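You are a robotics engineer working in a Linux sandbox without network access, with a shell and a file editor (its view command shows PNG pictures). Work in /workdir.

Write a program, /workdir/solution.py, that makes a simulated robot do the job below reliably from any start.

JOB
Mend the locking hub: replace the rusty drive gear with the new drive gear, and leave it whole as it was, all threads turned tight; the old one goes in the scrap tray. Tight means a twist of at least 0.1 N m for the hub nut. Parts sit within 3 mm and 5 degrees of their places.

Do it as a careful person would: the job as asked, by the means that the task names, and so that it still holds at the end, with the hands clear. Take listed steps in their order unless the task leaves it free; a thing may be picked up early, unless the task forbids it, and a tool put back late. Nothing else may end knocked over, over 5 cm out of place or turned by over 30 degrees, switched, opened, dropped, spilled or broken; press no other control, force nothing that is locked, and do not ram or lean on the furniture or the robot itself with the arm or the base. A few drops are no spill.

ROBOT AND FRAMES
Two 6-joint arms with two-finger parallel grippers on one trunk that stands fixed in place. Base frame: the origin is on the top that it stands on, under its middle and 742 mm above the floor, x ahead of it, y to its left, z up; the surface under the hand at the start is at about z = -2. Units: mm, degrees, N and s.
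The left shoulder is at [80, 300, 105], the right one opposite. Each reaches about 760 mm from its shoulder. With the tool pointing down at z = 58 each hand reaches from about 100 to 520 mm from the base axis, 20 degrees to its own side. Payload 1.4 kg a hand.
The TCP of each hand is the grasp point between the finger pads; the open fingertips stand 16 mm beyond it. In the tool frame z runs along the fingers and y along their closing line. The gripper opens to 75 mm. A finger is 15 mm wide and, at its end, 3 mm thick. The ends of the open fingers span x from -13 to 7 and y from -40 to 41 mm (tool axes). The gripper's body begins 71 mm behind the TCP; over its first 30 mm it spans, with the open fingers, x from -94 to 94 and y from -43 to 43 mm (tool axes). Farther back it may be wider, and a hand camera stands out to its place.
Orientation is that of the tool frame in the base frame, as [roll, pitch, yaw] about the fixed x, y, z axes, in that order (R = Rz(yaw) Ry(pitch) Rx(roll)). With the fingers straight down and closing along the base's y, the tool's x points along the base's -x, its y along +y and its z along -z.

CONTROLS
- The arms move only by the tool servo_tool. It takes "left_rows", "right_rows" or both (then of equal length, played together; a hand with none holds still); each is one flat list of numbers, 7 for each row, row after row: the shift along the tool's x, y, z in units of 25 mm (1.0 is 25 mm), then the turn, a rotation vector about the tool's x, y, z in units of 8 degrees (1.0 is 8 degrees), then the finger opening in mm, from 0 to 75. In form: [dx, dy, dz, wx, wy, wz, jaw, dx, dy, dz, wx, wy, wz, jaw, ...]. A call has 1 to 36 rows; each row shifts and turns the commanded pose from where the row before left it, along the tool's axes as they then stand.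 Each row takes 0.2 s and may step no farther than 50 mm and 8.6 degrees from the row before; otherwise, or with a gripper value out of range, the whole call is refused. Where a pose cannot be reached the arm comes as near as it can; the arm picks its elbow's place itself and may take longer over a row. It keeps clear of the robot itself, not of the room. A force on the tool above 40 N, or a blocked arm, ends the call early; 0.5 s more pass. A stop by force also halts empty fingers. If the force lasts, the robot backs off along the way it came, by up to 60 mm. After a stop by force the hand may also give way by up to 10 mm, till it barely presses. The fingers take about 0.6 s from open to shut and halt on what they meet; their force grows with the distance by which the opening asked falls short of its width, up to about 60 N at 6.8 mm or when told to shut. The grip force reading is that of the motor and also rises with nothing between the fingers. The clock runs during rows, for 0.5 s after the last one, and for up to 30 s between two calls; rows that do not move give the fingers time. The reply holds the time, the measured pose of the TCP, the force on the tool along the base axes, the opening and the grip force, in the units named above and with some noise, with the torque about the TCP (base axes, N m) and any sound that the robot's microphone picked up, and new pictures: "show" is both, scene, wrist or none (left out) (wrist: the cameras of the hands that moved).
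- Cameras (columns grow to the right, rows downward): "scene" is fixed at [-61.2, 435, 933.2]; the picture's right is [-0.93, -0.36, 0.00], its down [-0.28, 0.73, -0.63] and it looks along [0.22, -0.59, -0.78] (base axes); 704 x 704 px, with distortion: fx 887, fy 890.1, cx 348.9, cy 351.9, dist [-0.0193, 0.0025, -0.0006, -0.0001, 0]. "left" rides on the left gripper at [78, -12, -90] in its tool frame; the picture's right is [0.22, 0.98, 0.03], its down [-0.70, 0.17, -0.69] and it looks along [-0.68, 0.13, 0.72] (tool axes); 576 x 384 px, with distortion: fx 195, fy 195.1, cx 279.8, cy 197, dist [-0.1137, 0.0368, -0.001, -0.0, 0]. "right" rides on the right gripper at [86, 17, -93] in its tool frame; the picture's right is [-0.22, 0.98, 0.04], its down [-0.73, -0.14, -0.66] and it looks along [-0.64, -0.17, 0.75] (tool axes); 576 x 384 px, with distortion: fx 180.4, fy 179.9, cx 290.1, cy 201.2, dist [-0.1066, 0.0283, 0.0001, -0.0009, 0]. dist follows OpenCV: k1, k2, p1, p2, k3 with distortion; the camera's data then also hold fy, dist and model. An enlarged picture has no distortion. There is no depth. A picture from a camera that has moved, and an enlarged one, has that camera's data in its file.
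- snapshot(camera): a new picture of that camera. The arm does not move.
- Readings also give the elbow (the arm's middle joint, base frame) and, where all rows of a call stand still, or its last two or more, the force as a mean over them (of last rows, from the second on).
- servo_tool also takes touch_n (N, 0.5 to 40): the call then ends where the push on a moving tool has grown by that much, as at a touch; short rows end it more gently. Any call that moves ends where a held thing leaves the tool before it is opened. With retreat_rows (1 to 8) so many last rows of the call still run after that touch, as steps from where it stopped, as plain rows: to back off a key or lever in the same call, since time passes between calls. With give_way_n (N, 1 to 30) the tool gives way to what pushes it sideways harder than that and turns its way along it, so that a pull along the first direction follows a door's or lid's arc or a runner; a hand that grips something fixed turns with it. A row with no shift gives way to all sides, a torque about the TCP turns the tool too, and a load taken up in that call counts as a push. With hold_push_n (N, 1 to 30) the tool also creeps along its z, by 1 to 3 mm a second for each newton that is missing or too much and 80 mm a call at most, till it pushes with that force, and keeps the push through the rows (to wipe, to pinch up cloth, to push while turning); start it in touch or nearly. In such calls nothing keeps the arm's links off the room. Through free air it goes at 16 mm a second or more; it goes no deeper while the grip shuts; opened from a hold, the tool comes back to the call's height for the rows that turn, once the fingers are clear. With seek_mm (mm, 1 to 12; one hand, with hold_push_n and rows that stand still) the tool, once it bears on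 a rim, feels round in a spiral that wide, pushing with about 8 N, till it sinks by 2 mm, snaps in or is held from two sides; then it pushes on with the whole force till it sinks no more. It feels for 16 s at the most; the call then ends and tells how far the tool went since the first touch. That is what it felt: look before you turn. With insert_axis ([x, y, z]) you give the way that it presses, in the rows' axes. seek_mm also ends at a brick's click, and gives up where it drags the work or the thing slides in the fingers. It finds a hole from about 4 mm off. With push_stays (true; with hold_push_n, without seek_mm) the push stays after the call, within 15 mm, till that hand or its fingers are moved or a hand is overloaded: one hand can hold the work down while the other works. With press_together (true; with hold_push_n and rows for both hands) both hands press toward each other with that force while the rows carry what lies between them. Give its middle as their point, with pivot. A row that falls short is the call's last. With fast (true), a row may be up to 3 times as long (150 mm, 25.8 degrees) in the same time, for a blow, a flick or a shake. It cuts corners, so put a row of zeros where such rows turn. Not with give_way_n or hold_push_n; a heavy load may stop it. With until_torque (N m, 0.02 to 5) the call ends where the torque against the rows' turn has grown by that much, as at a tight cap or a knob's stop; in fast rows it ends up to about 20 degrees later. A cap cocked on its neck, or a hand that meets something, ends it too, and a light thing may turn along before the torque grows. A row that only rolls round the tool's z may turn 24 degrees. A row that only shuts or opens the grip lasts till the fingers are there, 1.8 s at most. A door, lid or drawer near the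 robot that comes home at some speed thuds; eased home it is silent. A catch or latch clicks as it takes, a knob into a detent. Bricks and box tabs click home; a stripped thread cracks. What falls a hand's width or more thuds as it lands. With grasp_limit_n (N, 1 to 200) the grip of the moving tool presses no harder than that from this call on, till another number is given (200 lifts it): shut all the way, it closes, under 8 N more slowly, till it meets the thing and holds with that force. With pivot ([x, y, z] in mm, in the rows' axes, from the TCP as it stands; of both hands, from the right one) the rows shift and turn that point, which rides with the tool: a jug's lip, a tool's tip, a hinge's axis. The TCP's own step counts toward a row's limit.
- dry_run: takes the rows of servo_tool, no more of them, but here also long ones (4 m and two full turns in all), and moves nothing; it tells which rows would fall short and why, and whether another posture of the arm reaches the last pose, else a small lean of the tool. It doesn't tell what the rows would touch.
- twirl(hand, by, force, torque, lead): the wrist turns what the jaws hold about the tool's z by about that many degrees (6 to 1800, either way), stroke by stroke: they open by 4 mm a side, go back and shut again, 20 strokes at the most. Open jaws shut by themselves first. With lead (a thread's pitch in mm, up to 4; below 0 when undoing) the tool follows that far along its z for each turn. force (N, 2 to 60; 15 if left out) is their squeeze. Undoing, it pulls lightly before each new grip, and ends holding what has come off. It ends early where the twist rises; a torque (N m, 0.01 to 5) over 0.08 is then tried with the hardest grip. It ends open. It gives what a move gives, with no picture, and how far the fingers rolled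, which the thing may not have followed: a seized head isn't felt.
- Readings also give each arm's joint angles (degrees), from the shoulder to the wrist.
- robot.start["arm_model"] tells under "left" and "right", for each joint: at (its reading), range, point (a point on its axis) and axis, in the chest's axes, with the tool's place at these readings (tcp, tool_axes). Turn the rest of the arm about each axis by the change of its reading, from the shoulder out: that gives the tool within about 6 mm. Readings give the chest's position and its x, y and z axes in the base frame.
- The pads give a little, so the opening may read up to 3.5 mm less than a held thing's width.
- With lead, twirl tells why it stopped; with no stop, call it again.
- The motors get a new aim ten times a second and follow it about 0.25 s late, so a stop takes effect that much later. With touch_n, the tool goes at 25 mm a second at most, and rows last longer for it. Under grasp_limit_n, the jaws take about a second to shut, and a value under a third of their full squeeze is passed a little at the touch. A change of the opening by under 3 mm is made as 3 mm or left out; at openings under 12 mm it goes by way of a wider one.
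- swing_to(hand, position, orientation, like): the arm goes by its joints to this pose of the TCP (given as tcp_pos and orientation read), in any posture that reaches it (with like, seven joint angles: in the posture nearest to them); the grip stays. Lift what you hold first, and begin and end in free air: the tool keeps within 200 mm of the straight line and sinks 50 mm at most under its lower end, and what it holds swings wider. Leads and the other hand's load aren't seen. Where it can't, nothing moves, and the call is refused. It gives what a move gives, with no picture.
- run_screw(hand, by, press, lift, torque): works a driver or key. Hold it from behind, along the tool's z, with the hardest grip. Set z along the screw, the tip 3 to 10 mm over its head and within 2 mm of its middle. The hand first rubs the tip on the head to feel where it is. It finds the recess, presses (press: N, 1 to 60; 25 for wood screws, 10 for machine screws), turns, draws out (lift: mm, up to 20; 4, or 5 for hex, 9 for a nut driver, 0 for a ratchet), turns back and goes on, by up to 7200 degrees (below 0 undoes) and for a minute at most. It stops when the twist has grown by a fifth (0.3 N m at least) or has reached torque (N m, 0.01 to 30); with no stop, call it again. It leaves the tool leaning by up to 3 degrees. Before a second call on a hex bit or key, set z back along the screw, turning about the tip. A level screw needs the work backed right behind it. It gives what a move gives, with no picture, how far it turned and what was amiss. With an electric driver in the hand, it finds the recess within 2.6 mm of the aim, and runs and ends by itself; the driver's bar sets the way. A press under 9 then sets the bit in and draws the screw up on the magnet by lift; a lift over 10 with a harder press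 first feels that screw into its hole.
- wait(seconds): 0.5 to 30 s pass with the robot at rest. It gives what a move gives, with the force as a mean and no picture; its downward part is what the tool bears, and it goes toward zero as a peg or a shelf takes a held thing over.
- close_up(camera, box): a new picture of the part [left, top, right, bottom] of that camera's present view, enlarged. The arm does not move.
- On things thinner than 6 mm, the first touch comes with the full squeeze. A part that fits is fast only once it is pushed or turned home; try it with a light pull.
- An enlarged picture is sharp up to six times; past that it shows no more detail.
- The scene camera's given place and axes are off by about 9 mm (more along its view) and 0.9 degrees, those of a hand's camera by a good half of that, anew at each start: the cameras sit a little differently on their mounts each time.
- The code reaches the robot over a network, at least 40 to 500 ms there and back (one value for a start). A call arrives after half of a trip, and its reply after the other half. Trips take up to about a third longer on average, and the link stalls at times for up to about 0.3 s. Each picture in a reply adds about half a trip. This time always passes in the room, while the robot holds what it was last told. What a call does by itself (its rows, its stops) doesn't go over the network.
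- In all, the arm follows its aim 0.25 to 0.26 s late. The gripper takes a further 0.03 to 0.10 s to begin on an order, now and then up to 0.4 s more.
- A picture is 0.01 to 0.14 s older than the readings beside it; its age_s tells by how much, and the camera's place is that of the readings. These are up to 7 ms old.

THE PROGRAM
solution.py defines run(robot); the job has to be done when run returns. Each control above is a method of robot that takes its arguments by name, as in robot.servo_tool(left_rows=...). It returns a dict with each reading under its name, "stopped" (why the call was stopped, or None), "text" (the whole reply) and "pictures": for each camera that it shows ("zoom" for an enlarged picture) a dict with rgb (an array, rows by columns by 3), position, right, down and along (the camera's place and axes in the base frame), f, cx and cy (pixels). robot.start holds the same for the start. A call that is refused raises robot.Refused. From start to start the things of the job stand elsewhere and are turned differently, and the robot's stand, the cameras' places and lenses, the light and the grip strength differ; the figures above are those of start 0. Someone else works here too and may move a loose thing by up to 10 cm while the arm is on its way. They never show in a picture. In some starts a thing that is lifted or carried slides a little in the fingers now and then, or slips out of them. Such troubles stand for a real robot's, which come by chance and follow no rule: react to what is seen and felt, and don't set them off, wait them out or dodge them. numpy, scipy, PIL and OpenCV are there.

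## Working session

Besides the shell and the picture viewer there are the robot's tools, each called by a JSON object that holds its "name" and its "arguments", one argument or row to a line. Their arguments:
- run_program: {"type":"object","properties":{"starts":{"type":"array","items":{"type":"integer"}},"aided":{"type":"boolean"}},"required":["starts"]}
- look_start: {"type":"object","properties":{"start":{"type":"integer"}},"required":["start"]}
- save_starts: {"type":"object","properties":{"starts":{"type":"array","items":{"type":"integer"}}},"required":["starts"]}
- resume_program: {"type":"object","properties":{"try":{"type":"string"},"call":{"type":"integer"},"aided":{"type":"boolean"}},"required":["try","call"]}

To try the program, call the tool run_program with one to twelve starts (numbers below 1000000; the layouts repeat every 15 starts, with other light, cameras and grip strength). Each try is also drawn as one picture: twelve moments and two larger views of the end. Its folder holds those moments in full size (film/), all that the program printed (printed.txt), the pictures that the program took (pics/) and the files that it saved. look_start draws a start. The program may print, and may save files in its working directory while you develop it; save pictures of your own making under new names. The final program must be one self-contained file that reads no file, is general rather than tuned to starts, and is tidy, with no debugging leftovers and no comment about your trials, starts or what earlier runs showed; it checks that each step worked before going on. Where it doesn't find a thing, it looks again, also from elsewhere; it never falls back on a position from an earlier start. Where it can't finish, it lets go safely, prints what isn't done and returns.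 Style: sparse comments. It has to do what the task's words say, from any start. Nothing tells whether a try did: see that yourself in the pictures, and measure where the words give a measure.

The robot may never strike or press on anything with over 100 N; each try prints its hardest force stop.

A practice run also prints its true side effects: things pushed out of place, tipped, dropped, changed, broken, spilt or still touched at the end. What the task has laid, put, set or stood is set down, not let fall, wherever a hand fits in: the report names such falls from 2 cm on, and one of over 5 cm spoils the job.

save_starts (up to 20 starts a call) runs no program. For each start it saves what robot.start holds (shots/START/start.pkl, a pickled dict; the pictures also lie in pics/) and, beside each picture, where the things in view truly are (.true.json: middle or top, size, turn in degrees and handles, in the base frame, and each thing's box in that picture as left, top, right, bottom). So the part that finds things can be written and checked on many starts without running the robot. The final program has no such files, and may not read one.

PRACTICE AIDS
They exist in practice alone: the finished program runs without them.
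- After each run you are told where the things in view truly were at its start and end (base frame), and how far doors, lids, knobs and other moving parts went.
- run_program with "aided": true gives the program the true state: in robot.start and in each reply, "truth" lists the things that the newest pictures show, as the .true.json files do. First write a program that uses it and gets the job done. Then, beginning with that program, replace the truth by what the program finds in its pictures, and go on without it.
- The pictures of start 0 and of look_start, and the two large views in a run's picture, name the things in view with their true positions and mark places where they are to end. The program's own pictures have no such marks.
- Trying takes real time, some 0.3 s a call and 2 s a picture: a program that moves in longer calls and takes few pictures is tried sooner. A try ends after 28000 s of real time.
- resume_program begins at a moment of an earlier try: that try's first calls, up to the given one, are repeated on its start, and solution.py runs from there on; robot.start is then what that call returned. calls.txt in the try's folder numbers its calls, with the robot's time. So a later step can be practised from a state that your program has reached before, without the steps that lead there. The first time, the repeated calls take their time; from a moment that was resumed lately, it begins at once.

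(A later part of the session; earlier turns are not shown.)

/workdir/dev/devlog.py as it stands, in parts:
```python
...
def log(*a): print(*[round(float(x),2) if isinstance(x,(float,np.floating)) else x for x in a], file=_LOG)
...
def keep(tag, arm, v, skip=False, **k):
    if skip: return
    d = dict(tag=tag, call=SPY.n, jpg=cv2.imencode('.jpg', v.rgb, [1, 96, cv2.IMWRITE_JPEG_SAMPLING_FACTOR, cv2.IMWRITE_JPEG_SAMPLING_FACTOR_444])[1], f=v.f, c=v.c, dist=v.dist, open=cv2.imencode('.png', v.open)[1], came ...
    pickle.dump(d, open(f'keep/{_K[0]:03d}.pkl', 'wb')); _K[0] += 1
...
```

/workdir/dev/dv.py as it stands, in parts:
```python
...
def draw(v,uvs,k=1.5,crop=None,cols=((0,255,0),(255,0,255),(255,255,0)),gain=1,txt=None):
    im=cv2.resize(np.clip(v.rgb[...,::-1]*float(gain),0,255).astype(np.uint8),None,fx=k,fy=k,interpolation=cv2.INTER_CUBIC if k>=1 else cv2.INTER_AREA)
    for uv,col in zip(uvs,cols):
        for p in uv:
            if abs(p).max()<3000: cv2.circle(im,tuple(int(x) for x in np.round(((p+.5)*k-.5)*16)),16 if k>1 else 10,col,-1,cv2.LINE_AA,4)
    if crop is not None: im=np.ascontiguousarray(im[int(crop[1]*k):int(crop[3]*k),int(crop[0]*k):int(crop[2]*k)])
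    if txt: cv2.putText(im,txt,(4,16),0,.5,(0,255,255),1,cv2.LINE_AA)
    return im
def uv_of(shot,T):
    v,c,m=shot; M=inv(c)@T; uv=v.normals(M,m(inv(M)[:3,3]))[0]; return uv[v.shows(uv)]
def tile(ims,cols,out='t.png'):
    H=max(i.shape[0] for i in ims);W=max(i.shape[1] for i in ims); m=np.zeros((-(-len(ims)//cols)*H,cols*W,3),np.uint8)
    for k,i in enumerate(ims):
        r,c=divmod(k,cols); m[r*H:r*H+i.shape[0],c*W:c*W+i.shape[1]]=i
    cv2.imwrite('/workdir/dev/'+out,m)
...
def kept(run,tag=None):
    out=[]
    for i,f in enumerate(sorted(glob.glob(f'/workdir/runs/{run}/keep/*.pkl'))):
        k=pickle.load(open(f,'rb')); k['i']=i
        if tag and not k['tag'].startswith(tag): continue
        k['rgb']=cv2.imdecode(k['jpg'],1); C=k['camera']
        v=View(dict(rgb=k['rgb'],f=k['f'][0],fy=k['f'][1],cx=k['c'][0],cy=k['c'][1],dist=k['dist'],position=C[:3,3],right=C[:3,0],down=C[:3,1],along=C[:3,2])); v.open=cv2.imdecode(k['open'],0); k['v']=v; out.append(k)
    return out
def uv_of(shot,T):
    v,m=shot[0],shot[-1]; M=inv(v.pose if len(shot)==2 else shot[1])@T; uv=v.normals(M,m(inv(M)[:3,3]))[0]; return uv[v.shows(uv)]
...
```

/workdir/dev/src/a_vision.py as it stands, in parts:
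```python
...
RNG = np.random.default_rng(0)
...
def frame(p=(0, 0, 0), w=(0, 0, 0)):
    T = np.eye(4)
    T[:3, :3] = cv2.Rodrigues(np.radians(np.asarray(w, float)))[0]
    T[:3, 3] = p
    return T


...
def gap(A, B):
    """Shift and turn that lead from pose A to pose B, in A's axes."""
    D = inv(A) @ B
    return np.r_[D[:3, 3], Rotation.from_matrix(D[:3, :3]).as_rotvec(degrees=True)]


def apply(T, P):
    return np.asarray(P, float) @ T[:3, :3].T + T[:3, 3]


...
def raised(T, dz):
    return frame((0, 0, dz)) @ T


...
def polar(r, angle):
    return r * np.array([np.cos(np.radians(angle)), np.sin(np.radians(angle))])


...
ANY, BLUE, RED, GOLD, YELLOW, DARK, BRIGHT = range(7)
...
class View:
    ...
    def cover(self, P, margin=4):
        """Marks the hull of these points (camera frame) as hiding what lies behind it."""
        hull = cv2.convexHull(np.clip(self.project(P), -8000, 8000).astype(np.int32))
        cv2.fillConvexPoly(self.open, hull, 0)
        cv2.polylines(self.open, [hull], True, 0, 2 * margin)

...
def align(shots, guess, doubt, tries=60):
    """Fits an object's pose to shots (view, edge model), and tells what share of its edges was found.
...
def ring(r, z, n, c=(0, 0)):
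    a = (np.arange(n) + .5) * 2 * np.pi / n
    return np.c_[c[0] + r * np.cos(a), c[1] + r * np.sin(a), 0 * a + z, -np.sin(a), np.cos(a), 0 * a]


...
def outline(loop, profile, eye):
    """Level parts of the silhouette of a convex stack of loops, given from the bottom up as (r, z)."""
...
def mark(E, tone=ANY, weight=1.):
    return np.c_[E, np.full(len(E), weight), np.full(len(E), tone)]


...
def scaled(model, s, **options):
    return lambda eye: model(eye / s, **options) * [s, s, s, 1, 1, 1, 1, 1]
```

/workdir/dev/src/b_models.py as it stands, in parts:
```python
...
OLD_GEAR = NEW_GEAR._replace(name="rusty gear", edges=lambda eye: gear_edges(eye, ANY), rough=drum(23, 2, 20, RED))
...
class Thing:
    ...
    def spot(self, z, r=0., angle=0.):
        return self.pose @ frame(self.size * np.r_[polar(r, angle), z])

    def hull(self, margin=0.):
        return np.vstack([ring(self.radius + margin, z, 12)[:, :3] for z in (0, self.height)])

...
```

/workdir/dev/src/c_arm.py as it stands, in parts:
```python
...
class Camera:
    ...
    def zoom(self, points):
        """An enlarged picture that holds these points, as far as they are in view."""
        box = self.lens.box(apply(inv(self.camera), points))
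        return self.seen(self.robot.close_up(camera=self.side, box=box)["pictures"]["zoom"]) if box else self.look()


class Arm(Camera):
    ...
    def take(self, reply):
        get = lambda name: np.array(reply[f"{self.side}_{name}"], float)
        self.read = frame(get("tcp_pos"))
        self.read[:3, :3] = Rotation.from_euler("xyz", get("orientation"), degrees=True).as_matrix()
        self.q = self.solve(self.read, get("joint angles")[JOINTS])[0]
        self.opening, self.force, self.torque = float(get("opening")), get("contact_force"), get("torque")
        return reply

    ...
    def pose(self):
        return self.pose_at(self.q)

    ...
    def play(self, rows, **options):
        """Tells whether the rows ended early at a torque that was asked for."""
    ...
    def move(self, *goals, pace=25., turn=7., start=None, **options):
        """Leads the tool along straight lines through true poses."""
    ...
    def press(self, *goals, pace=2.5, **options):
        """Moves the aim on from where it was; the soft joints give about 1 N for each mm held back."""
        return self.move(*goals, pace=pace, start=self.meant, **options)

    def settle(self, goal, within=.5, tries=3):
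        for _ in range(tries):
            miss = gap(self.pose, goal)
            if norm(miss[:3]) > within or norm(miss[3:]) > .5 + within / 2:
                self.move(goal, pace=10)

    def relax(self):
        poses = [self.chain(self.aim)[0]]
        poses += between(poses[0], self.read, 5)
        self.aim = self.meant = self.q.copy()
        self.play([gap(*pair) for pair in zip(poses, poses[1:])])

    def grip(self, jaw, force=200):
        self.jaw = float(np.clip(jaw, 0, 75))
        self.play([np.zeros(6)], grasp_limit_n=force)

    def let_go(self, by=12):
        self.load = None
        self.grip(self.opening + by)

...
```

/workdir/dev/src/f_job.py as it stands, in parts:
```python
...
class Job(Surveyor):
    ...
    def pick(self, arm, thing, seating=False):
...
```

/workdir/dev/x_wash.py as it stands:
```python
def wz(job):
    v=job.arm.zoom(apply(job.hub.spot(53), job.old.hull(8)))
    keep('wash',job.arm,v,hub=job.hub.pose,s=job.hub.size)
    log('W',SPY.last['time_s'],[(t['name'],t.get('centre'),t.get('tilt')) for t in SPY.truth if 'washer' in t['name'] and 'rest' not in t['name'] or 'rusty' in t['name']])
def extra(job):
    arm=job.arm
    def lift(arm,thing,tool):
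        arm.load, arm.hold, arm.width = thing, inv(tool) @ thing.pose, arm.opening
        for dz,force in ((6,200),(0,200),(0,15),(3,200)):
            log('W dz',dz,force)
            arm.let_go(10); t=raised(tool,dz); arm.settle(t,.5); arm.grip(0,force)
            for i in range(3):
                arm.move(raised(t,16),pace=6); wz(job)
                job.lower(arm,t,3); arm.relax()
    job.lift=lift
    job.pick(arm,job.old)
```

```bash
cd /workdir/dev; grep '^W\|heard\|grasp_' ../runs/020_start0/log.txt | cut -c1-150
```

```text
   #369 se r 1 grasp_=200 t=734 p=175.9,-167.6,76.2 o=179.9,-2.4,177.9 F=0.5,-1.0,0.5 T=0.02,0.02,0.0 j=43.3 g=59.9
W dz 6 200
   #370 se r 1 grasp_=200 t=736 p=175.7,-167.4,76.2 o=179.9,-2.4,177.9 F=-0.2,-0.6,1.4 T=-0.02,0.0,0.02 j=53.3 g=0.0
   #374 se r 1 grasp_=200 t=740 p=176.1,-168.0,84.0 o=179.6,-2.0,177.9 F=-0.3,-0.2,0.3 T=-0.01,0.0,-0.02 j=43.3 g=60.6
W 741.9 [('bronze washer', [176.0, -166.0, 66.0], 6), ('rusty drive gear', [176.0, -166.0, 79.0], 0)]
W 751.2 [('bronze washer', [176.0, -166.0, 63.0], 8), ('rusty drive gear', [176.0, -166.0, 78.0], 1)]
W 761.1 [('bronze washer', [176.0, -166.0, 68.0], 1), ('rusty drive gear', [176.0, -166.0, 80.0], 1)]
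W dz 0 200
   #399 se r 1 grasp_=200 t=770 p=176.5,-168.6,84.2 o=179.5,-2.7,177.7 F=-0.1,-0.1,-0.1 T=0.0,0.01,-0.02 j=53.3 g=0.0
   #403 se r 1 grasp_=200 t=775 p=176.1,-167.6,76.5 o=-179.9,-2.2,177.7 F=-0.3,-1.0,0.1 T=0.02,0.03,0.04 j=43.3 g=60.4
W 776.4 [('bronze washer', [176.0, -167.0, 69.0], 0), ('rusty drive gear', [176.0, -166.0, 81.0], 0)]
W 785.8 [('bronze washer', [176.0, -167.0, 68.0], 0), ('rusty drive gear', [176.0, -166.0, 80.0], 0)]
W 795.1 [('bronze washer', [176.0, -166.0, 69.0], 0), ('rusty drive gear', [176.0, -166.0, 81.0], 0)]
W dz 0 15
   #428 se r 1 grasp_=200 t=804 p=176.2,-167.8,76.8 o=179.9,-2.2,177.9 F=-1.0,0.2,-0.4 T=0.0,0.03,0.03 j=53.3 g=0.1
   #429 se r 1 grasp_=15 t=806 p=176.0,-168.2,77.3 o=179.8,-2.3,177.9 F=-1.4,0.3,0.1 T=-0.01,0.03,-0.01 j=43.9 g=15.2
W 807.5 [('bronze washer', [176.0, -167.0, 52.0], 0), ('rusty drive gear', [176.0, -166.0, 80.0], 1)]
W 816.9 [('bronze washer', [176.0, -167.0, 61.0], 5), ('rusty drive gear', [176.0, -166.0, 74.0], 0)]
W 825.3 [('bronze washer', [176.0, -166.0, 67.0], 3), ('rusty drive gear', [176.0, -166.0, 80.0], 0)]
W dz 3 200
   #453 se r 1 grasp_=200 t=834 p=175.9,-168.2,77.6 o=179.8,-2.5,178.2 F=-0.8,-1.0,-0.3 T=0.01,-0.02,-0.03 j=53.9 g=0.0
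   #457 se r 1 grasp_=200 t=839 p=176.4,-167.8,81.2 o=-179.8,-2.0,177.7 F=0.3,0.7,0.5 T=-0.02,0.01,0.01 j=43.3 g=59.7
W 840.6 [('bronze washer', [176.0, -166.0, 65.0], 7), ('rusty drive gear', [176.0, -166.0, 79.0], 0)]
W 850.0 [('bronze washer', [176.0, -166.0, 68.0], 0), ('rusty drive gear', [176.0, -166.0, 79.0], 0)]
W 859.3 [('bronze washer', [176.0, -166.0, 67.0], 0), ('rusty drive gear', [176.0, -166.0, 78.0], 0)]
```

```bash
cd /workdir/dev; python3 - <<'E'
s=open('x_wash.py').read()
a=s.index('        for dz,force'); b=s.index('    job.lift=lift')
s=s[:a]+'''        t=tool; z=lambda *v:[np.r_[0,0,a,0,0,0] for a in v]
        tests={'jerk':None,'z5':z(5,-5,5,-5,5,-5,0),'z10':z(10,-10,10,-10,10,-10,0),'tap':z(8,8,3,0,-19,0),
               'y':[np.r_[0,a,0,0,0,0] for a in (3,-6,6,-6,6,-3,0)],'rock':[np.r_[0,0,0,a,0,0] for a in (3,-6,6,-6,6,-3,0)]}
        for name,rows in tests.items():
            log('W',name)
            for i in range(3):
                if rows is None: arm.move(raised(t,16),pace=20); wz(job)
                else:
                    arm.move(raised(t,16),pace=6); wz(job); arm.play(rows); wz(job)
                arm.move(raised(t,-2),pace=6); arm.relax()
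'''+s[b:]
s=s.replace("[(t['name'],t.get('centre'),t.get('tilt'))","[(t['centre'][2],t.get('tilt'))")
open('x_wash.py','w').write(s)
E
./mk "('016_start0',7)" 7 x_wash.py
```

```text
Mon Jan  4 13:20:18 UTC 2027
```

{"name": "resume_program", "arguments": {
  "try": "016_start0",
  "call": 359,
  "aided": true
}}

```text
start 0: the program ran to its end; ended at 851 s after 114 calls; force stops 0; side effects: lh worn is still touched; picture: runs/021_start0/film.png
truly, at the start (base frame, mm): new drive gear middle [131.0, -8.0, 8.0], turned -134.0 degrees; hub cap middle [184.0, -167.0, 83.0], turned -95.0 degrees; hub nut middle [211.0, -169.0, 106.0], turned -41.0 degrees; hub nut middle [161.0, -134.0, 105.0], turned -137.0 degrees; hub nut middle [156.0, -195.0, 105.0], turned -49.0 degrees; scrap top [239.0, -418.0, 2.0], turned -100.0 degrees; brake cleaner can middle [576.0, 336.0, 91.0], turned -70.0 degrees; leaflet middle [492.0, -107.0, 128.0], turned -90.0 degrees; scrap tray middle [239.0, -418.0, 13.0], turned -100.0 degrees; washer rest middle [306.0, -22.0, 10.0], turned -119.0 degrees; oxygen sensor box middle [787.0, 283.0, 27.0], turned 107.0 degrees
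truly, at the end (base frame, mm): bronze washer middle [176.0, -166.0, 52.0], turned -95.0 degrees; new drive gear middle [131.0, -8.0, 8.0], turned -134.0 degrees; return spring middle [342.0, -161.0, 6.0], turned 16.0 degrees; hub cap middle [224.0, -576.0, 30.0], turned 122.0 degrees; hub nut middle [329.0, -232.0, 3.0], turned -96.0 degrees; hub nut middle [148.0, -528.0, 3.0], turned 81.0 degrees; rusty drive gear middle [176.0, -166.0, 66.0], turned -65.0 degrees; scrap top [239.0, -418.0, 2.0], turned -100.0 degrees; washer rest middle [306.0, -22.0, 10.0], turned -119.0 degrees; scrap tray middle [239.0, -418.0, 13.0], turned -100.0 degrees; leaflet middle [492.0, -107.0, 128.0], turned -90.0 degrees; brake cleaner can cap middle [576.0, 336.0, 179.0], turned -70.0 degrees; brake cleaner can middle [576.0, 336.0, 91.0], turned -70.0 degrees
```

```bash
cd /workdir/dev; grep '^W\|heard' ../runs/021_start0/log.txt | cut -c1-150
```

```text
W jerk
W 737.9 [(52.0, 0), (81.0, 0)]
W 742.1 [(52.0, 0), (82.0, 0)]
W 746.2 [(52.0, 0), (81.0, 0)]
W z5
W 750.6 [(52.0, 0), (82.0, 1)]
W 753.0 [(52.0, 0), (82.0, 1)]
W 757.5 [(52.0, 0), (81.0, 0)]
W 759.9 [(52.0, 0), (81.0, 0)]
W 764.3 [(52.0, 0), (82.0, 0)]
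W 766.7 [(52.0, 0), (82.0, 0)]
W z10
W 771.0 [(52.0, 0), (81.0, 1)]
W 773.4 [(52.0, 0), (81.0, 0)]
W 777.9 [(52.0, 0), (81.0, 1)]
W 780.2 [(52.0, 0), (82.0, 1)]
W 784.6 [(52.0, 0), (82.0, 0)]
W 787.0 [(52.0, 0), (81.0, 0)]
W tap
W 791.4 [(52.0, 0), (82.0, 0)]
W 793.6 [(52.0, 0), (81.0, 0)]
W 798.0 [(52.0, 0), (82.0, 0)]
W 800.1 [(52.0, 0), (81.0, 0)]
W 804.5 [(52.0, 0), (81.0, 0)]
W 806.7 [(52.0, 0), (82.0, 0)]
W y
W 811.1 [(52.0, 0), (81.0, 0)]
W 813.5 [(52.0, 0), (82.0, 0)]
W 817.8 [(52.0, 0), (81.0, 0)]
W 820.2 [(52.0, 0), (83.0, 0)]
W 824.8 [(52.0, 0), (82.0, 0)]
W 827.1 [(52.0, 0), (83.0, 0)]
W rock
W 831.7 [(52.0, 0), (81.0, 0)]
W 834.1 [(52.0, 0), (85.0, 0)]
W 838.4 [(52.0, 0), (82.0, 1)]
W 840.8 [(52.0, 0), (85.0, 0)]
W 845.2 [(52.0, 0), (82.0, 0)]
W 847.6 [(52.0, 0), (84.0, 0)]
```

```bash
cd /workdir/dev; sed -i 's/arm.move(raised(t,-2),pace=6); arm.relax()/job.lower(arm,t,3); arm.relax()/' x_wash.py; sed -i 's/        t=tool; z=/        job.lower(arm,tool,3); arm.relax(); t=tool; z=/' x_wash.py
./mk "('016_start0',7)" 7 x_wash.py
```

```text
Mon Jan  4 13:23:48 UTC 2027
```

{"name": "resume_program", "arguments": {
  "try": "016_start0",
  "call": 359,
  "aided": true
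}}

```text
start 0: the program ran to its end; ended at 956 s after 197 calls; force stops 0; side effects: lh worn is still touched; picture: runs/022_start0/film.png
truly, at the start (base frame, mm): new drive gear middle [131.0, -8.0, 8.0], turned -134.0 degrees; hub cap middle [184.0, -167.0, 83.0], turned -95.0 degrees; hub nut middle [211.0, -169.0, 106.0], turned -41.0 degrees; hub nut middle [161.0, -134.0, 105.0], turned -137.0 degrees; hub nut middle [156.0, -195.0, 105.0], turned -49.0 degrees; scrap top [239.0, -418.0, 2.0], turned -100.0 degrees; brake cleaner can middle [576.0, 336.0, 91.0], turned -70.0 degrees; leaflet middle [492.0, -107.0, 128.0], turned -90.0 degrees; scrap tray middle [239.0, -418.0, 13.0], turned -100.0 degrees; washer rest middle [306.0, -22.0, 10.0], turned -119.0 degrees; oxygen sensor box middle [787.0, 283.0, 27.0], turned 107.0 degrees
truly, at the end (base frame, mm): bronze washer middle [176.0, -166.0, 52.0], turned -94.0 degrees; new drive gear middle [131.0, -8.0, 8.0], turned -134.0 degrees; return spring middle [342.0, -161.0, 6.0], turned 16.0 degrees; hub cap middle [224.0, -576.0, 30.0], turned 122.0 degrees; hub nut middle [329.0, -232.0, 3.0], turned -96.0 degrees; hub nut middle [148.0, -528.0, 3.0], turned 81.0 degrees; rusty drive gear middle [176.0, -166.0, 64.0], turned -64.0 degrees; scrap top [239.0, -418.0, 2.0], turned -100.0 degrees; washer rest middle [306.0, -22.0, 10.0], turned -119.0 degrees; scrap tray middle [239.0, -418.0, 13.0], turned -100.0 degrees; leaflet middle [492.0, -107.0, 128.0], turned -90.0 degrees; brake cleaner can cap middle [576.0, 336.0, 179.0], turned -70.0 degrees; brake cleaner can middle [576.0, 336.0, 91.0], turned -70.0 degrees
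```

```bash
cd /workdir/dev; grep '^W\|heard' ../runs/022_start0/log.txt | cut -c1-150
```

```text
W jerk
W 741.0 [(52.0, 0), (82.0, 0)]
W 747.4 [(52.0, 0), (83.0, 0)]
W 758.1 [(52.0, 0), (83.0, 0)]
W z5
W 768.9 [(52.0, 0), (82.0, 0)]
W 771.3 [(52.0, 0), (83.0, 0)]
W 782.1 [(52.0, 0), (82.0, 0)]
W 784.5 [(52.0, 0), (82.0, 0)]
W 795.5 [(52.0, 0), (82.0, 0)]
W 797.8 [(52.0, 0), (83.0, 0)]
W z10
W 808.8 [(70.0, 0), (82.0, 0)]
W 811.2 [(70.0, 0), (82.0, 0)]
W 819.0 [(69.0, 0), (81.0, 0)]
W 821.4 [(70.0, 0), (82.0, 0)]
W 829.3 [(70.0, 0), (82.0, 0)]
W 831.6 [(70.0, 0), (82.0, 0)]
W tap
W 842.6 [(69.0, 5), (82.0, 0)]
W 844.8 [(52.0, 0), (81.0, 0)]
W 855.9 [(52.0, 0), (82.0, 0)]
W 858.0 [(52.0, 0), (82.0, 0)]
W 868.9 [(52.0, 0), (82.0, 0)]
W 871.1 [(52.0, 0), (82.0, 0)]
W y
W 882.0 [(52.0, 0), (82.0, 0)]
W 884.4 [(52.0, 0), (84.0, 0)]
W 892.1 [(52.0, 0), (83.0, 0)]
W 894.4 [(52.0, 0), (84.0, 0)]
W 905.3 [(52.0, 0), (82.0, 1)]
W 907.6 [(52.0, 0), (84.0, 1)]
W rock
W 918.1 [(52.0, 0), (70.0, 1)]
W 920.5 [(52.0, 0), (84.0, 1)]
W 930.9 [(69.0, 3), (81.0, 0)]
W 933.3 [(70.0, 4), (83.0, 0)]
W 943.9 [(67.0, 4), (80.0, 0)]
W 946.3 [(69.0, 5), (83.0, 0)]
```

```bash
cd /workdir/dev; cat > x_wash.py <<'E'
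def wz(job):
    v=job.arm.zoom(apply(job.hub.spot(53), job.old.hull(8)))
    w=[t for t in SPY.truth if 'bronze' in t['name']][0]; g=[t for t in SPY.truth if 'rusty' in t['name']][0]
    keep('wash',job.arm,v,hub=job.hub.pose,s=job.hub.size,gear=job.old.pose,wz=w['centre'][2],wt=w['tilt'])
    job.gz=g['centre'][2]; job.wt=w['tilt']
    return w['centre'][2]>54
def extra(job):
    arm=job.arm
    def lift(arm,thing,t):
        arm.load, arm.hold, arm.width = thing, inv(t) @ thing.pose, arm.opening
        def tap(): arm.move(raised(t,-3),raised(t,16),pace=20)
        def rub(): arm.move(raised(t,-1),*[raised(t,-2+i*.4)@frame([*polar(2,60*i),0],(0,0,3*np.sin(i))) for i in range(16)],raised(t,16),pace=8)
        def peel(): arm.move(raised(t,-1),raised(t,-1)@frame(w=(0,4,0)),raised(t,-1)@frame(w=(0,4,0)),raised(t,6)@frame(w=(0,4,0)),raised(t,16),pace=8)
        def jerk(): arm.move(raised(t,-2),pace=6); arm.move(raised(t,16),pace=20)
        stuck=False
        for rnd in range(5):
            for f in (tap,rub,peel,jerk):
                n=0
                while not stuck and n<8:
                    arm.move(raised(t,-8)@frame([*RNG.normal(size=2)*1.5,0]),pace=6); arm.relax(); arm.move(raised(t,16),pace=6); stuck=wz(job); n+=1
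                if not stuck: log('W never'); continue
                w0=job.wt
                f(); stuck=wz(job); log('W',f.__name__,'after',n,'tilt',w0,'->','STUCK' if stuck else 'free',job.wt,job.gz)
    job.lift=lift
    job.pick(arm,job.old)
E
./mk "('016_start0',7)" 7 x_wash.py
```

```text
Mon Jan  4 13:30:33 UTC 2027
```

{"name": "resume_program", "arguments": {
  "try": "016_start0",
  "call": 359,
  "aided": true
}}

```text
start 0: the program ran to its end; ended at 821 s after 76 calls; force stops 0; side effects: lh worn is still touched; picture: runs/023_start0/film.png
truly, at the start (base frame, mm): new drive gear middle [131.0, -8.0, 8.0], turned -134.0 degrees; hub cap middle [184.0, -167.0, 83.0], turned -95.0 degrees; hub nut middle [211.0, -169.0, 106.0], turned -41.0 degrees; hub nut middle [161.0, -134.0, 105.0], turned -137.0 degrees; hub nut middle [156.0, -195.0, 105.0], turned -49.0 degrees; scrap top [239.0, -418.0, 2.0], turned -100.0 degrees; brake cleaner can middle [576.0, 336.0, 91.0], turned -70.0 degrees; leaflet middle [492.0, -107.0, 128.0], turned -90.0 degrees; scrap tray middle [239.0, -418.0, 13.0], turned -100.0 degrees; washer rest middle [306.0, -22.0, 10.0], turned -119.0 degrees; oxygen sensor box middle [787.0, 283.0, 27.0], turned 107.0 degrees
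truly, at the end (base frame, mm): bronze washer middle [176.0, -166.0, 65.0], turned -95.0 degrees; new drive gear middle [131.0, -8.0, 8.0], turned -134.0 degrees; return spring middle [342.0, -161.0, 6.0], turned 16.0 degrees; hub cap middle [224.0, -576.0, 30.0], turned 122.0 degrees; hub nut middle [329.0, -232.0, 3.0], turned -96.0 degrees; hub nut middle [148.0, -528.0, 3.0], turned 81.0 degrees; rusty drive gear middle [176.0, -166.0, 80.0], turned -65.0 degrees; scrap top [239.0, -418.0, 2.0], turned -100.0 degrees; washer rest middle [306.0, -22.0, 10.0], turned -119.0 degrees; scrap tray middle [239.0, -418.0, 13.0], turned -100.0 degrees; leaflet middle [492.0, -107.0, 128.0], turned -90.0 degrees; brake cleaner can cap middle [576.0, 336.0, 179.0], turned -70.0 degrees; brake cleaner can middle [576.0, 336.0, 91.0], turned -70.0 degrees
```

```bash
cd /workdir/dev; grep '^W\|heard' ../runs/023_start0/log.txt | cut -c1-150
```

```text
W tap after 1 tilt 11 -> free 0 82.0
W rub after 1 tilt 8 -> STUCK 9 80.0
W peel after 0 tilt 9 -> STUCK 9 77.0
W jerk after 0 tilt 9 -> STUCK 10 77.0
W tap after 0 tilt 10 -> STUCK 12 73.0
W rub after 0 tilt 12 -> free 0 81.0
W peel after 3 tilt 4 -> STUCK 4 75.0
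W jerk after 0 tilt 4 -> STUCK 7 75.0
W tap after 0 tilt 7 -> STUCK 7 79.0
W rub after 0 tilt 7 -> STUCK 6 75.0
W peel after 0 tilt 6 -> STUCK 6 76.0
W jerk after 0 tilt 6 -> STUCK 7 79.0
W tap after 0 tilt 7 -> STUCK 11 73.0
W rub after 0 tilt 11 -> STUCK 4 80.0
W peel after 0 tilt 4 -> STUCK 5 77.0
W jerk after 0 tilt 5 -> STUCK 6 80.0
W tap after 0 tilt 6 -> STUCK 10 73.0
W rub after 0 tilt 10 -> STUCK 8 76.0
W peel after 0 tilt 8 -> STUCK 9 77.0
W jerk after 0 tilt 9 -> STUCK 9 80.0
```

```bash
cd /workdir/dev; python3 - <<'E'
from dv import *
K=kept('023_start0','wash'); ims=[]
for d in [K[i] for i in (0,2,4,6,10,12,15,17,21)]:
    im=np.ascontiguousarray((255*(d['rgb'][...,::-1]/255.)**.6).astype(np.uint8)); cv2.putText(im,f"{d['i']} z{d['wz']} t{d['wt']}",(4,16),0,.5,(0,255,255),1,cv2.LINE_AA); ims.append(im)
tile(ims,3)
E
grep -v '^W' ../runs/023_start0/log.txt | tail -22 | cut -c1-140
```

```text
   #398 se r 4  t=774 p=176.7,-167.9,92.5 o=-180.0,-2.6,178.3 F=-0.6,-0.9,-2.2 T=0.02,0.02,0.0 j=43.3 g=59.1
   #400 se r 5  t=776 p=176.7,-167.6,76.6 o=179.6,-2.1,178.3 F=1.9,-0.4,8.2 T=0.04,0.12,-0.01 j=43.3 g=60.0
   #401 se r 2  t=777 p=177.1,-168.2,76.8 o=179.7,-2.3,178.1 F=-1.6,-0.1,-1.7 T=0.06,0.02,-0.01 j=43.3 g=59.4
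   #402 se r 4  t=778 p=177.6,-168.1,93.6 o=180.0,-2.7,178.1 F=0.0,0.6,-2.2 T=0.03,-0.03,-0.03 j=43.3 g=60.0
   #404 se r 9  t=781 p=176.5,-168.1,88.3 o=-179.7,-3.8,178.1 F=0.6,-0.4,-8.2 T=0.27,0.15,0.01 j=43.3 g=60.4
   #406 se r 4  t=783 p=177.0,-167.7,83.6 o=179.3,-1.7,178.2 F=1.5,0.9,3.7 T=-0.1,0.07,0.02 j=43.3 g=60.0
   #407 se r 2  t=784 p=176.2,-168.2,87.7 o=-179.8,-2.7,178.3 F=-1.9,-0.2,-5.4 T=-0.02,-0.01,0.1 j=43.3 g=59.8
   #409 se r 3  t=785 p=177.0,-168.5,91.5 o=-179.7,-2.4,177.7 F=0.0,-0.1,-3.1 T=-0.01,-0.01,-0.02 j=43.3 g=60.5
   #411 se r 21  t=791 p=176.9,-168.6,88.4 o=-179.8,-3.2,178.3 F=-0.9,0.2,-5.3 T=0.1,-0.02,0.02 j=43.3 g=59.7
   #413 se r 8  t=793 p=176.7,-168.2,89.2 o=-179.7,-3.7,178.0 F=0.4,1.0,-7.0 T=0.25,0.18,-0.01 j=43.3 g=59.9
   #415 se r 4  t=795 p=177.2,-167.7,88.1 o=179.1,-1.2,178.3 F=2.6,1.3,8.3 T=-0.35,0.25,0.02 j=43.3 g=60.2
   #416 se r 2  t=796 p=176.8,-168.4,91.8 o=-179.8,-2.6,178.2 F=-2.6,-2.0,-3.1 T=0.3,-0.22,0.0 j=43.3 g=59.5
   #418 se r 3  t=798 p=176.0,-168.5,85.8 o=-179.7,-2.4,177.9 F=-2.1,-0.1,-8.9 T=-0.06,0.02,0.02 j=43.3 g=59.1
   #420 se r 21  t=803 p=177.3,-168.0,92.9 o=180.0,-3.1,178.0 F=0.6,-1.0,-1.8 T=0.04,0.03,-0.01 j=43.3 g=59.8
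   #422 se r 9  t=806 p=176.8,-168.2,89.6 o=-179.9,-3.6,178.1 F=0.9,-0.6,-5.8 T=0.11,0.19,0.01 j=43.3 g=60.1
   #424 se r 4  t=808 p=177.2,-167.7,88.6 o=179.2,-1.7,178.3 F=1.4,-0.6,9.9 T=-0.24,0.17,0.02 j=43.3 g=60.0
   #425 se r 2  t=809 p=176.9,-167.9,93.0 o=-179.7,-2.2,177.9 F=-0.7,-0.5,-2.4 T=0.04,-0.01,0.03 j=43.3 g=59.8
   #427 se r 3  t=810 p=176.8,-168.8,86.1 o=-179.8,-2.7,178.4 F=-2.9,1.1,-8.2 T=-0.07,0.02,-0.01 j=43.3 g=60.2
   #429 se r 21  t=815 p=176.5,-168.3,89.1 o=-179.8,-3.1,178.2 F=-0.2,-0.9,-5.4 T=0.16,-0.08,-0.03 j=43.3 g=60.4
   #431 se r 8  t=818 p=176.6,-168.4,90.5 o=-179.8,-3.4,178.2 F=1.5,-0.5,-4.8 T=0.34,0.19,-0.01 j=43.3 g=60.0
   #433 se r 4  t=820 p=177.1,-167.7,89.5 o=179.2,-1.7,178.3 F=3.0,1.1,10.0 T=-0.3,0.2,0.03 j=43.3 g=60.0
   #434 se r 2  t=821 p=176.9,-167.9,93.1 o=-179.9,-2.5,177.9 F=-1.0,-0.5,-1.1 T=0.01,-0.02,0.02 j=43.3 g=59.9
```

View /workdir/dev/t.png

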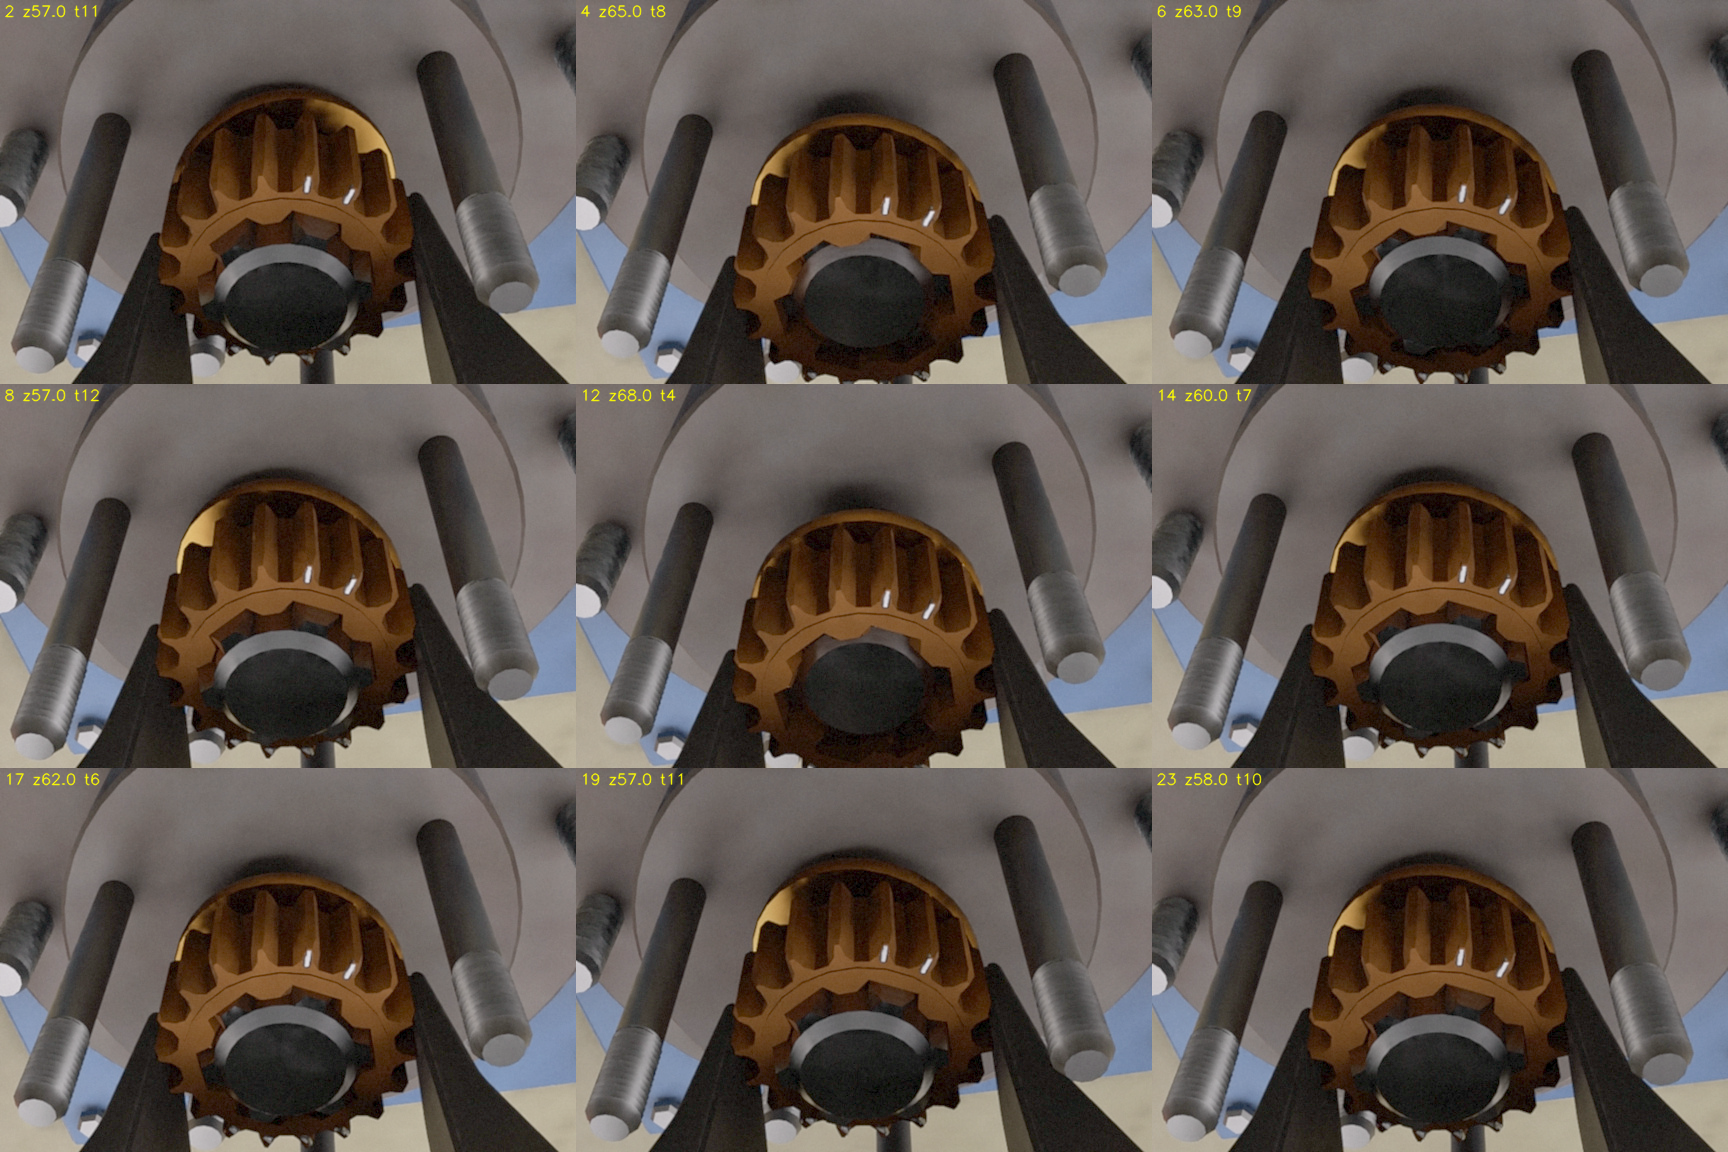

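```bash
cd /workdir/dev; python3 - <<'E'
s=open('x_wash.py').read()
a=s.index('        def tap'); b=s.index('    job.lift=lift')
s=s[:a]+'''        for rnd in range(7):
            for force in (200,7,15):
                arm.let_go(10); arm.settle(t,.5); arm.grip(0,force); f=arm.force.copy()
                arm.load, arm.hold, arm.width = thing, inv(t) @ thing.seat, arm.opening
                arm.move(raised(t,12),pace=6); stuck=wz(job); log('W',force,f,'STUCK' if stuck else 'free',job.wt,job.gz)
                arm.move(raised(t,-6),pace=6)
                if arm.pose[2,3]>t[2,3]+2: arm.press(raised(t,-16)); log('W pushed',arm.pose[2,3]-t[2,3],arm.force)
                arm.relax()
'''+s[b:]
open('x_wash.py','w').write(s)
E
./mk "('016_start0',7)" 7 x_wash.py
```

```text
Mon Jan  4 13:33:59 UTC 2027
```

{"name": "resume_program", "arguments": {
  "try": "016_start0",
  "call": 359,
  "aided": true
}}

```text
start 0: the program ran to its end; ended at 955 s after 199 calls; force stops 0; side effects: lh worn is still touched; picture: runs/024_start0/film.png
truly, at the start (base frame, mm): new drive gear middle [131.0, -8.0, 8.0], turned -134.0 degrees; hub cap middle [184.0, -167.0, 83.0], turned -95.0 degrees; hub nut middle [211.0, -169.0, 106.0], turned -41.0 degrees; hub nut middle [161.0, -134.0, 105.0], turned -137.0 degrees; hub nut middle [156.0, -195.0, 105.0], turned -49.0 degrees; scrap top [239.0, -418.0, 2.0], turned -100.0 degrees; brake cleaner can middle [576.0, 336.0, 91.0], turned -70.0 degrees; leaflet middle [492.0, -107.0, 128.0], turned -90.0 degrees; scrap tray middle [239.0, -418.0, 13.0], turned -100.0 degrees; washer rest middle [306.0, -22.0, 10.0], turned -119.0 degrees; oxygen sensor box middle [787.0, 283.0, 27.0], turned 107.0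 degrees
truly, at the end (base frame, mm): bronze washer middle [176.0, -166.0, 53.0], turned -94.0 degrees; new drive gear middle [131.0, -8.0, 8.0], turned -134.0 degrees; return spring middle [342.0, -161.0, 6.0], turned 16.0 degrees; hub cap middle [224.0, -576.0, 30.0], turned 122.0 degrees; hub nut middle [329.0, -232.0, 3.0], turned -96.0 degrees; hub nut middle [148.0, -528.0, 3.0], turned 81.0 degrees; rusty drive gear middle [176.0, -166.0, 64.0], turned -64.0 degrees; scrap top [239.0, -418.0, 2.0], turned -100.0 degrees; washer rest middle [306.0, -22.0, 10.0], turned -119.0 degrees; scrap tray middle [239.0, -418.0, 13.0], turned -100.0 degrees; leaflet middle [492.0, -107.0, 128.0], turned -90.0 degrees; brake cleaner can cap middle [576.0, 336.0, 179.0], turned -70.0 degrees; brake cleaner can middle [576.0, 336.0, 91.0], turned -70.0 degrees
```

```bash
cd /workdir/dev; grep '^W\|heard' ../runs/024_start0/log.txt | cut -c1-150
```

```text
W 200 [ 0.6 -0.9  0. ] free 0 76.0
W 7 [ 0.5  0.8 -0.7] STUCK 0 76.0
W 15 [-0.4 -0.1  0.1] STUCK 7 76.0
W 200 [-0.8 -1.   0.7] free 0 76.0
W 7 [-0.6  0.1  0.4] STUCK 0 77.0
W 15 [ 0.2  0.6 -0.8] STUCK 8 76.0
W 200 [-1.1 -0.8  0.4] STUCK 7 76.0
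W 7 [-0.8  0.2  0.1] STUCK 0 77.0
W 15 [ 0.9 -1.1  0.5] STUCK 7 76.0
W 200 [ 0.  -0.3 -0.2] STUCK 0 76.0
W 7 [ 0.5 -0.1  0.3] STUCK 0 76.0
W 15 [-0.4  0.1  0. ] free 0 76.0
W 200 [0.9 0.3 0.5] STUCK 3 75.0
W 7 [ 0.  -0.3 -0.5] STUCK 0 76.0
W 15 [-0.5 -0.9  0. ] STUCK 0 77.0
W 200 [-0.3  0.2  0.2] STUCK 2 77.0
W 7 [-0.4  0.7 -0.6] STUCK 0 76.0
W 15 [-0.9 -0.8  0.2] STUCK 0 77.0
W 200 [0.  0.3 0.7] STUCK 3 76.0
W 7 [0.  0.6 0.8] STUCK 7 77.0
W 15 [-1.  -0.6 -0.3] free 0 77.0
```

```bash
cd /workdir/dev; grep -h "picked rusty" ../runs/016*/log.txt; python3 - <<'E'
s=open('x_wash.py').read()
a=s.index('        for rnd in'); b=s.index('    job.lift=lift')
s=s[:a]+'''        up=raised(t,14); sw=np.sin(np.linspace(0,np.pi,24))**.5; sw[-1]=0
        def wait(): arm.take(SPY.wait(seconds=5))
        def circle(): arm.press(*[up@frame([*polar(5*s,60*i),0]) for i,s in enumerate(sw)],pace=8)
        def twist(): arm.press(*[up@frame([*polar(3*s,60*i),0],(0,0,5*s*np.sin(i*1.3))) for i,s in enumerate(sw)],pace=8)
        def pump(): arm.press(*[up@frame([*polar(4*s,40*i),7*s*np.sin(i*1.3)]) for i,s in enumerate(sw)],pace=12)
        for rnd in range(4):
            for f in (wait,circle,twist,pump):
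                n=0; stuck=False
                while not stuck and n<8:
                    arm.move(raised(t,-6)@frame([*RNG.normal(size=2)*.7,0]),pace=6); arm.relax(); arm.move(up,pace=6); stuck=wz(job); n+=1
                if not stuck: log('W never'); continue
                h=[job.wt]
                while stuck and len(h)<11:
                    f(); stuck=wz(job); h.append(job.wt)
                log('W',f.__name__,'after',n,'tilts',h,'STUCK' if stuck else 'free',job.gz)
'''+s[b:]
open('x_wash.py','w').write(s)
E
./mk "('016_start0',7)" 7 x_wash.py
```

```text
picked rusty gear 43.3 43.87
picked rusty gear 46.8 47.15
picked rusty gear 47.1 47.41
picked rusty gear 49.1 49.41
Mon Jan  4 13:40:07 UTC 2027
```

{"name": "resume_program", "arguments": {
  "try": "016_start0",
  "call": 359,
  "aided": true
}}

```text
start 0: the program ran to its end; ended at 1349 s after 482 calls; force stops 0; side effects: lh worn is still touched; picture: runs/025_start0/film.png
truly, at the start (base frame, mm): new drive gear middle [131.0, -8.0, 8.0], turned -134.0 degrees; hub cap middle [184.0, -167.0, 83.0], turned -95.0 degrees; hub nut middle [211.0, -169.0, 106.0], turned -41.0 degrees; hub nut middle [161.0, -134.0, 105.0], turned -137.0 degrees; hub nut middle [156.0, -195.0, 105.0], turned -49.0 degrees; scrap top [239.0, -418.0, 2.0], turned -100.0 degrees; brake cleaner can middle [576.0, 336.0, 91.0], turned -70.0 degrees; leaflet middle [492.0, -107.0, 128.0], turned -90.0 degrees; scrap tray middle [239.0, -418.0, 13.0], turned -100.0 degrees; washer rest middle [306.0, -22.0, 10.0], turned -119.0 degrees; oxygen sensor box middle [787.0, 283.0, 27.0], turned 107.0 degrees
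truly, at the end (base frame, mm): bronze washer middle [176.0, -166.0, 52.0], turned -96.0 degrees; new drive gear middle [131.0, -8.0, 8.0], turned -134.0 degrees; return spring middle [342.0, -161.0, 6.0], turned 16.0 degrees; hub cap middle [224.0, -576.0, 30.0], turned 122.0 degrees; hub nut middle [329.0, -232.0, 3.0], turned -96.0 degrees; hub nut middle [148.0, -528.0, 3.0], turned 81.0 degrees; rusty drive gear middle [176.0, -166.0, 79.0], turned -65.0 degrees; scrap top [239.0, -418.0, 2.0], turned -100.0 degrees; washer rest middle [306.0, -22.0, 10.0], turned -119.0 degrees; scrap tray middle [239.0, -418.0, 13.0], turned -100.0 degrees; leaflet middle [492.0, -107.0, 128.0], turned -90.0 degrees; brake cleaner can cap middle [576.0, 336.0, 179.0], turned -70.0 degrees; brake cleaner can middle [576.0, 336.0, 91.0], turned -70.0 degrees
```

```bash
cd /workdir/dev; grep '^W\|heard' ../runs/025_start0/log.txt | cut -c1-150
```

```text
W wait after 1 tilts [1, 0, 8, 0] free 76.0
W circle after 1 tilts [0, 0, 0, 0, 0, 0, 7, 7, 8, 9, 0] free 80.0
W twist after 2 tilts [3, 6, 7, 8, 8, 9, 9, 0] free 79.0
W never
W never
W never
W never
W never
W never
W never
W never
W never
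W never
W never
W never
W never
```

```bash
cd /workdir/dev; cat > w1.py <<'E'
from dv import *
def washer_edges(eye,r=23,ri=16.5):
    return np.r_[mark(outline(lambda r, z: ring(r, z, 120), [(r, 0.3), (r, 4.2)], eye), RED)]
ims=[];res=[]
for run in ('023_start0','025_start0'):
  for k in kept(run,'wash')[:45]:
    v=k['v']; s=k['s']; seat=k['hub']@frame((0,0,53*s))
    g=Thing(OLD_GEAR,k['gear'],s); v.cover(apply(inv(v.pose)@k['gear'],g.hull(0)))
    out=[]
    for r in (22.6,23,23.4):
        m=scaled(washer_edges,s,r=r); f=align([(v,m)],seat,(.5,.5,.5,.3,.3,.1),40); out.append((round(f.share,2),gap(seat,f.pose)[:3].round(1)))
    print(run,k['i'],k['wz'],k['wt'],round(gap(seat,k['gear'])[2]-4,1),*[f'{a} {b}' for a,b in out])
    if k['i'] in (2,3,4,9): ims.append(draw(v,[uv_of((v,m),seat),uv_of((v,m),f.pose)],k=1,gain=2))
tile(ims[:6],3)
E
python3 w1.py | awk 'NR%2==1'
```

```text
023_start0 2 57.0 11 5.9 0.33 [ 1.1 -0.6  0.5] 0.06 [0.5 0.2 0.2] 0.04 [0.5 0.3 0.2]
023_start0 4 65.0 8 13.1 0.0 [0. 0. 0.] 0.0 [ 0.  0. -0.] 0.0 [-0.  0.  0.]
023_start0 6 63.0 9 10.9 0.02 [0.1 0.2 0. ] 0.02 [0.3 0.5 0. ] 0.0 [-0.  0.  0.]
023_start0 8 57.0 12 7.2 0.11 [0.4 0.  0.2] 0.09 [0.5 0.3 0.2] 0.08 [0.7 0.4 0.3]
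023_start0 10 52.0 0 14.1 0.78 [-0.2  0.2  0.2] 0.88 [0.3 0.2 0.1] 0.74 [ 0.9 -0.  -0.3]
023_start0 12 68.0 4 14.4 0.02 [0.  0.1 0. ] 0.02 [-0.  -0.3 -0. ] 0.0 [-0. -0. -0.]
023_start0 14 60.0 7 8.5 0.05 [0.4 0.3 0.1] 0.03 [0.4 0.5 0.1] 0.0 [0. 0. 0.]
023_start0 16 61.0 6 9.2 0.03 [0.2 0.3 0. ] 0.02 [0.2 0.4 0. ] 0.0 [-0.  0.  0.]
023_start0 18 65.0 7 12.6 0.0 [ 0.  0. -0.] 0.0 [-0.  0.  0.] 0.0 [ 0.  0. -0.]
023_start0 20 67.0 4 13.7 0.02 [ 0. -0.  0.] 0.02 [-0.  -0.3 -0. ] 0.0 [-0. -0. -0.]
023_start0 22 66.0 6 13.9 0.02 [ 0.  -0.1 -0. ] 0.02 [-0.  -0.5 -0. ] 0.0 [-0. -0. -0.]
023_start0 24 61.0 8 9.9 0.04 [0.3 0.3 0.1] 0.03 [0.2 0.3 0. ] 0.0 [0. 0. 0.]
023_start0 26 65.0 9 13.9 0.02 [ 0.1  0.2 -0. ] 0.02 [ 0.1  0.2 -0. ] 0.0 [ 0.  0. -0.]
025_start0 3 64.0 0 8.1 0.0 [ 0. -0.  0.] 0.0 [-0.  0.  0.] 0.0 [-0.  0.  0.]
025_start0 5 52.0 0 8.1 0.81 [-0.4 -0.5  0.5] 0.93 [ 0.2 -0.7  0.2] 0.79 [ 0.8 -0.8 -0.2]
025_start0 7 68.0 0 12.9 0.0 [-0.  0.  0.] 0.0 [-0.  0.  0.] 0.0 [-0.  0.  0.]
025_start0 9 68.0 0 13.3 0.0 [-0.  0.  0.] 0.0 [-0.  0.  0.] 0.0 [-0.  0.  0.]
025_start0 11 67.0 0 12.5 0.0 [-0.  0.  0.] 0.0 [-0.  0.  0.] 0.0 [-0.  0.  0.]
025_start0 13 65.0 7 12.3 0.0 [-0.  0.  0.] 0.0 [-0.  0.  0.] 0.0 [-0.  0.  0.]
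025_start0 15 64.0 9 12.5 0.0 [ 0. -0.  0.] 0.0 [-0.  0.  0.] 0.0 [-0.  0.  0.]
025_start0 17 52.0 0 10.7 0.79 [-0.5 -0.4  0.3] 0.88 [ 0.  -0.6  0.1] 0.69 [ 0.6 -0.6 -0.2]
025_start0 19 65.0 6 12.5 0.0 [-0.  0.  0.] 0.02 [ 0.1  0.3 -0. ] 0.02 [ 0.   0.1 -0. ]
025_start0 21 64.0 8 11.8 0.02 [ 0.  -0.1  0. ] 0.02 [0. 0. 0.] 0.02 [ 0.1  0.4 -0. ]
025_start0 23 63.0 9 11.0 0.02 [ 0.  -0.3  0. ] 0.02 [ 0.  0. -0.] 0.02 [ 0.   0.1 -0. ]
025_start0 25 52.0 0 11.9 0.78 [-0.6  0.2  0.1] 0.86 [-0.1  0.1 -0. ] 0.75 [ 0.6 -0.  -0.5]
025_start0 27 52.0 0 10.2 0.76 [-0.9 -0.1  0.1] 0.87 [-0.4 -0.3 -0. ] 0.78 [ 0.4 -0.4 -0.6]
025_start0 29 52.0 0 10.9 0.76 [-0.8 -0.   0.1] 0.87 [-0.3 -0.1  0. ] 0.8 [ 0.5 -0.3 -0.6]
025_start0 31 52.0 0 10.7 0.75 [-0.9 -0.4  0.1] 0.89 [-0.4 -0.6  0.1] 0.8 [ 0.4 -0.7 -0.6]
025_start0 33 52.0 0 10.5 0.75 [-0.8 -0.3  0.1] 0.89 [-0.3 -0.4  0.1] 0.8 [ 0.4 -0.5 -0.6]
025_start0 35 52.0 0 11.0 0.76 [-0.7 -0.6  0.2] 0.89 [-0.3 -0.7  0.1] 0.76 [ 0.4 -0.8 -0.4]
025_start0 37 52.0 0 10.5 0.76 [-0.9 -0.2  0.1] 0.89 [-0.4 -0.3 -0.1] 0.78 [ 0.3 -0.4 -0.6]
025_start0 39 52.0 0 11.2 0.76 [-0.9 -0.3  0.1] 0.87 [-0.4 -0.4 -0.1] 0.74 [ 0.3 -0.5 -0.5]
025_start0 41 52.0 0 10.1 0.76 [-0.7 -0.2  0.2] 0.9 [-0.2 -0.3  0.1] 0.8 [ 0.5 -0.4 -0.5]
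025_start0 43 52.0 0 10.3 0.76 [-0.6 -0.3  0.2] 0.88 [-0.1 -0.4  0.1] 0.79 [ 0.6 -0.5 -0.5]
025_start0 45 52.0 0 10.1 0.78 [-0.4 -0.7  0.3] 0.87 [ 0.1 -0.9  0.1] 0.71 [ 0.7 -0.9 -0.2]
```

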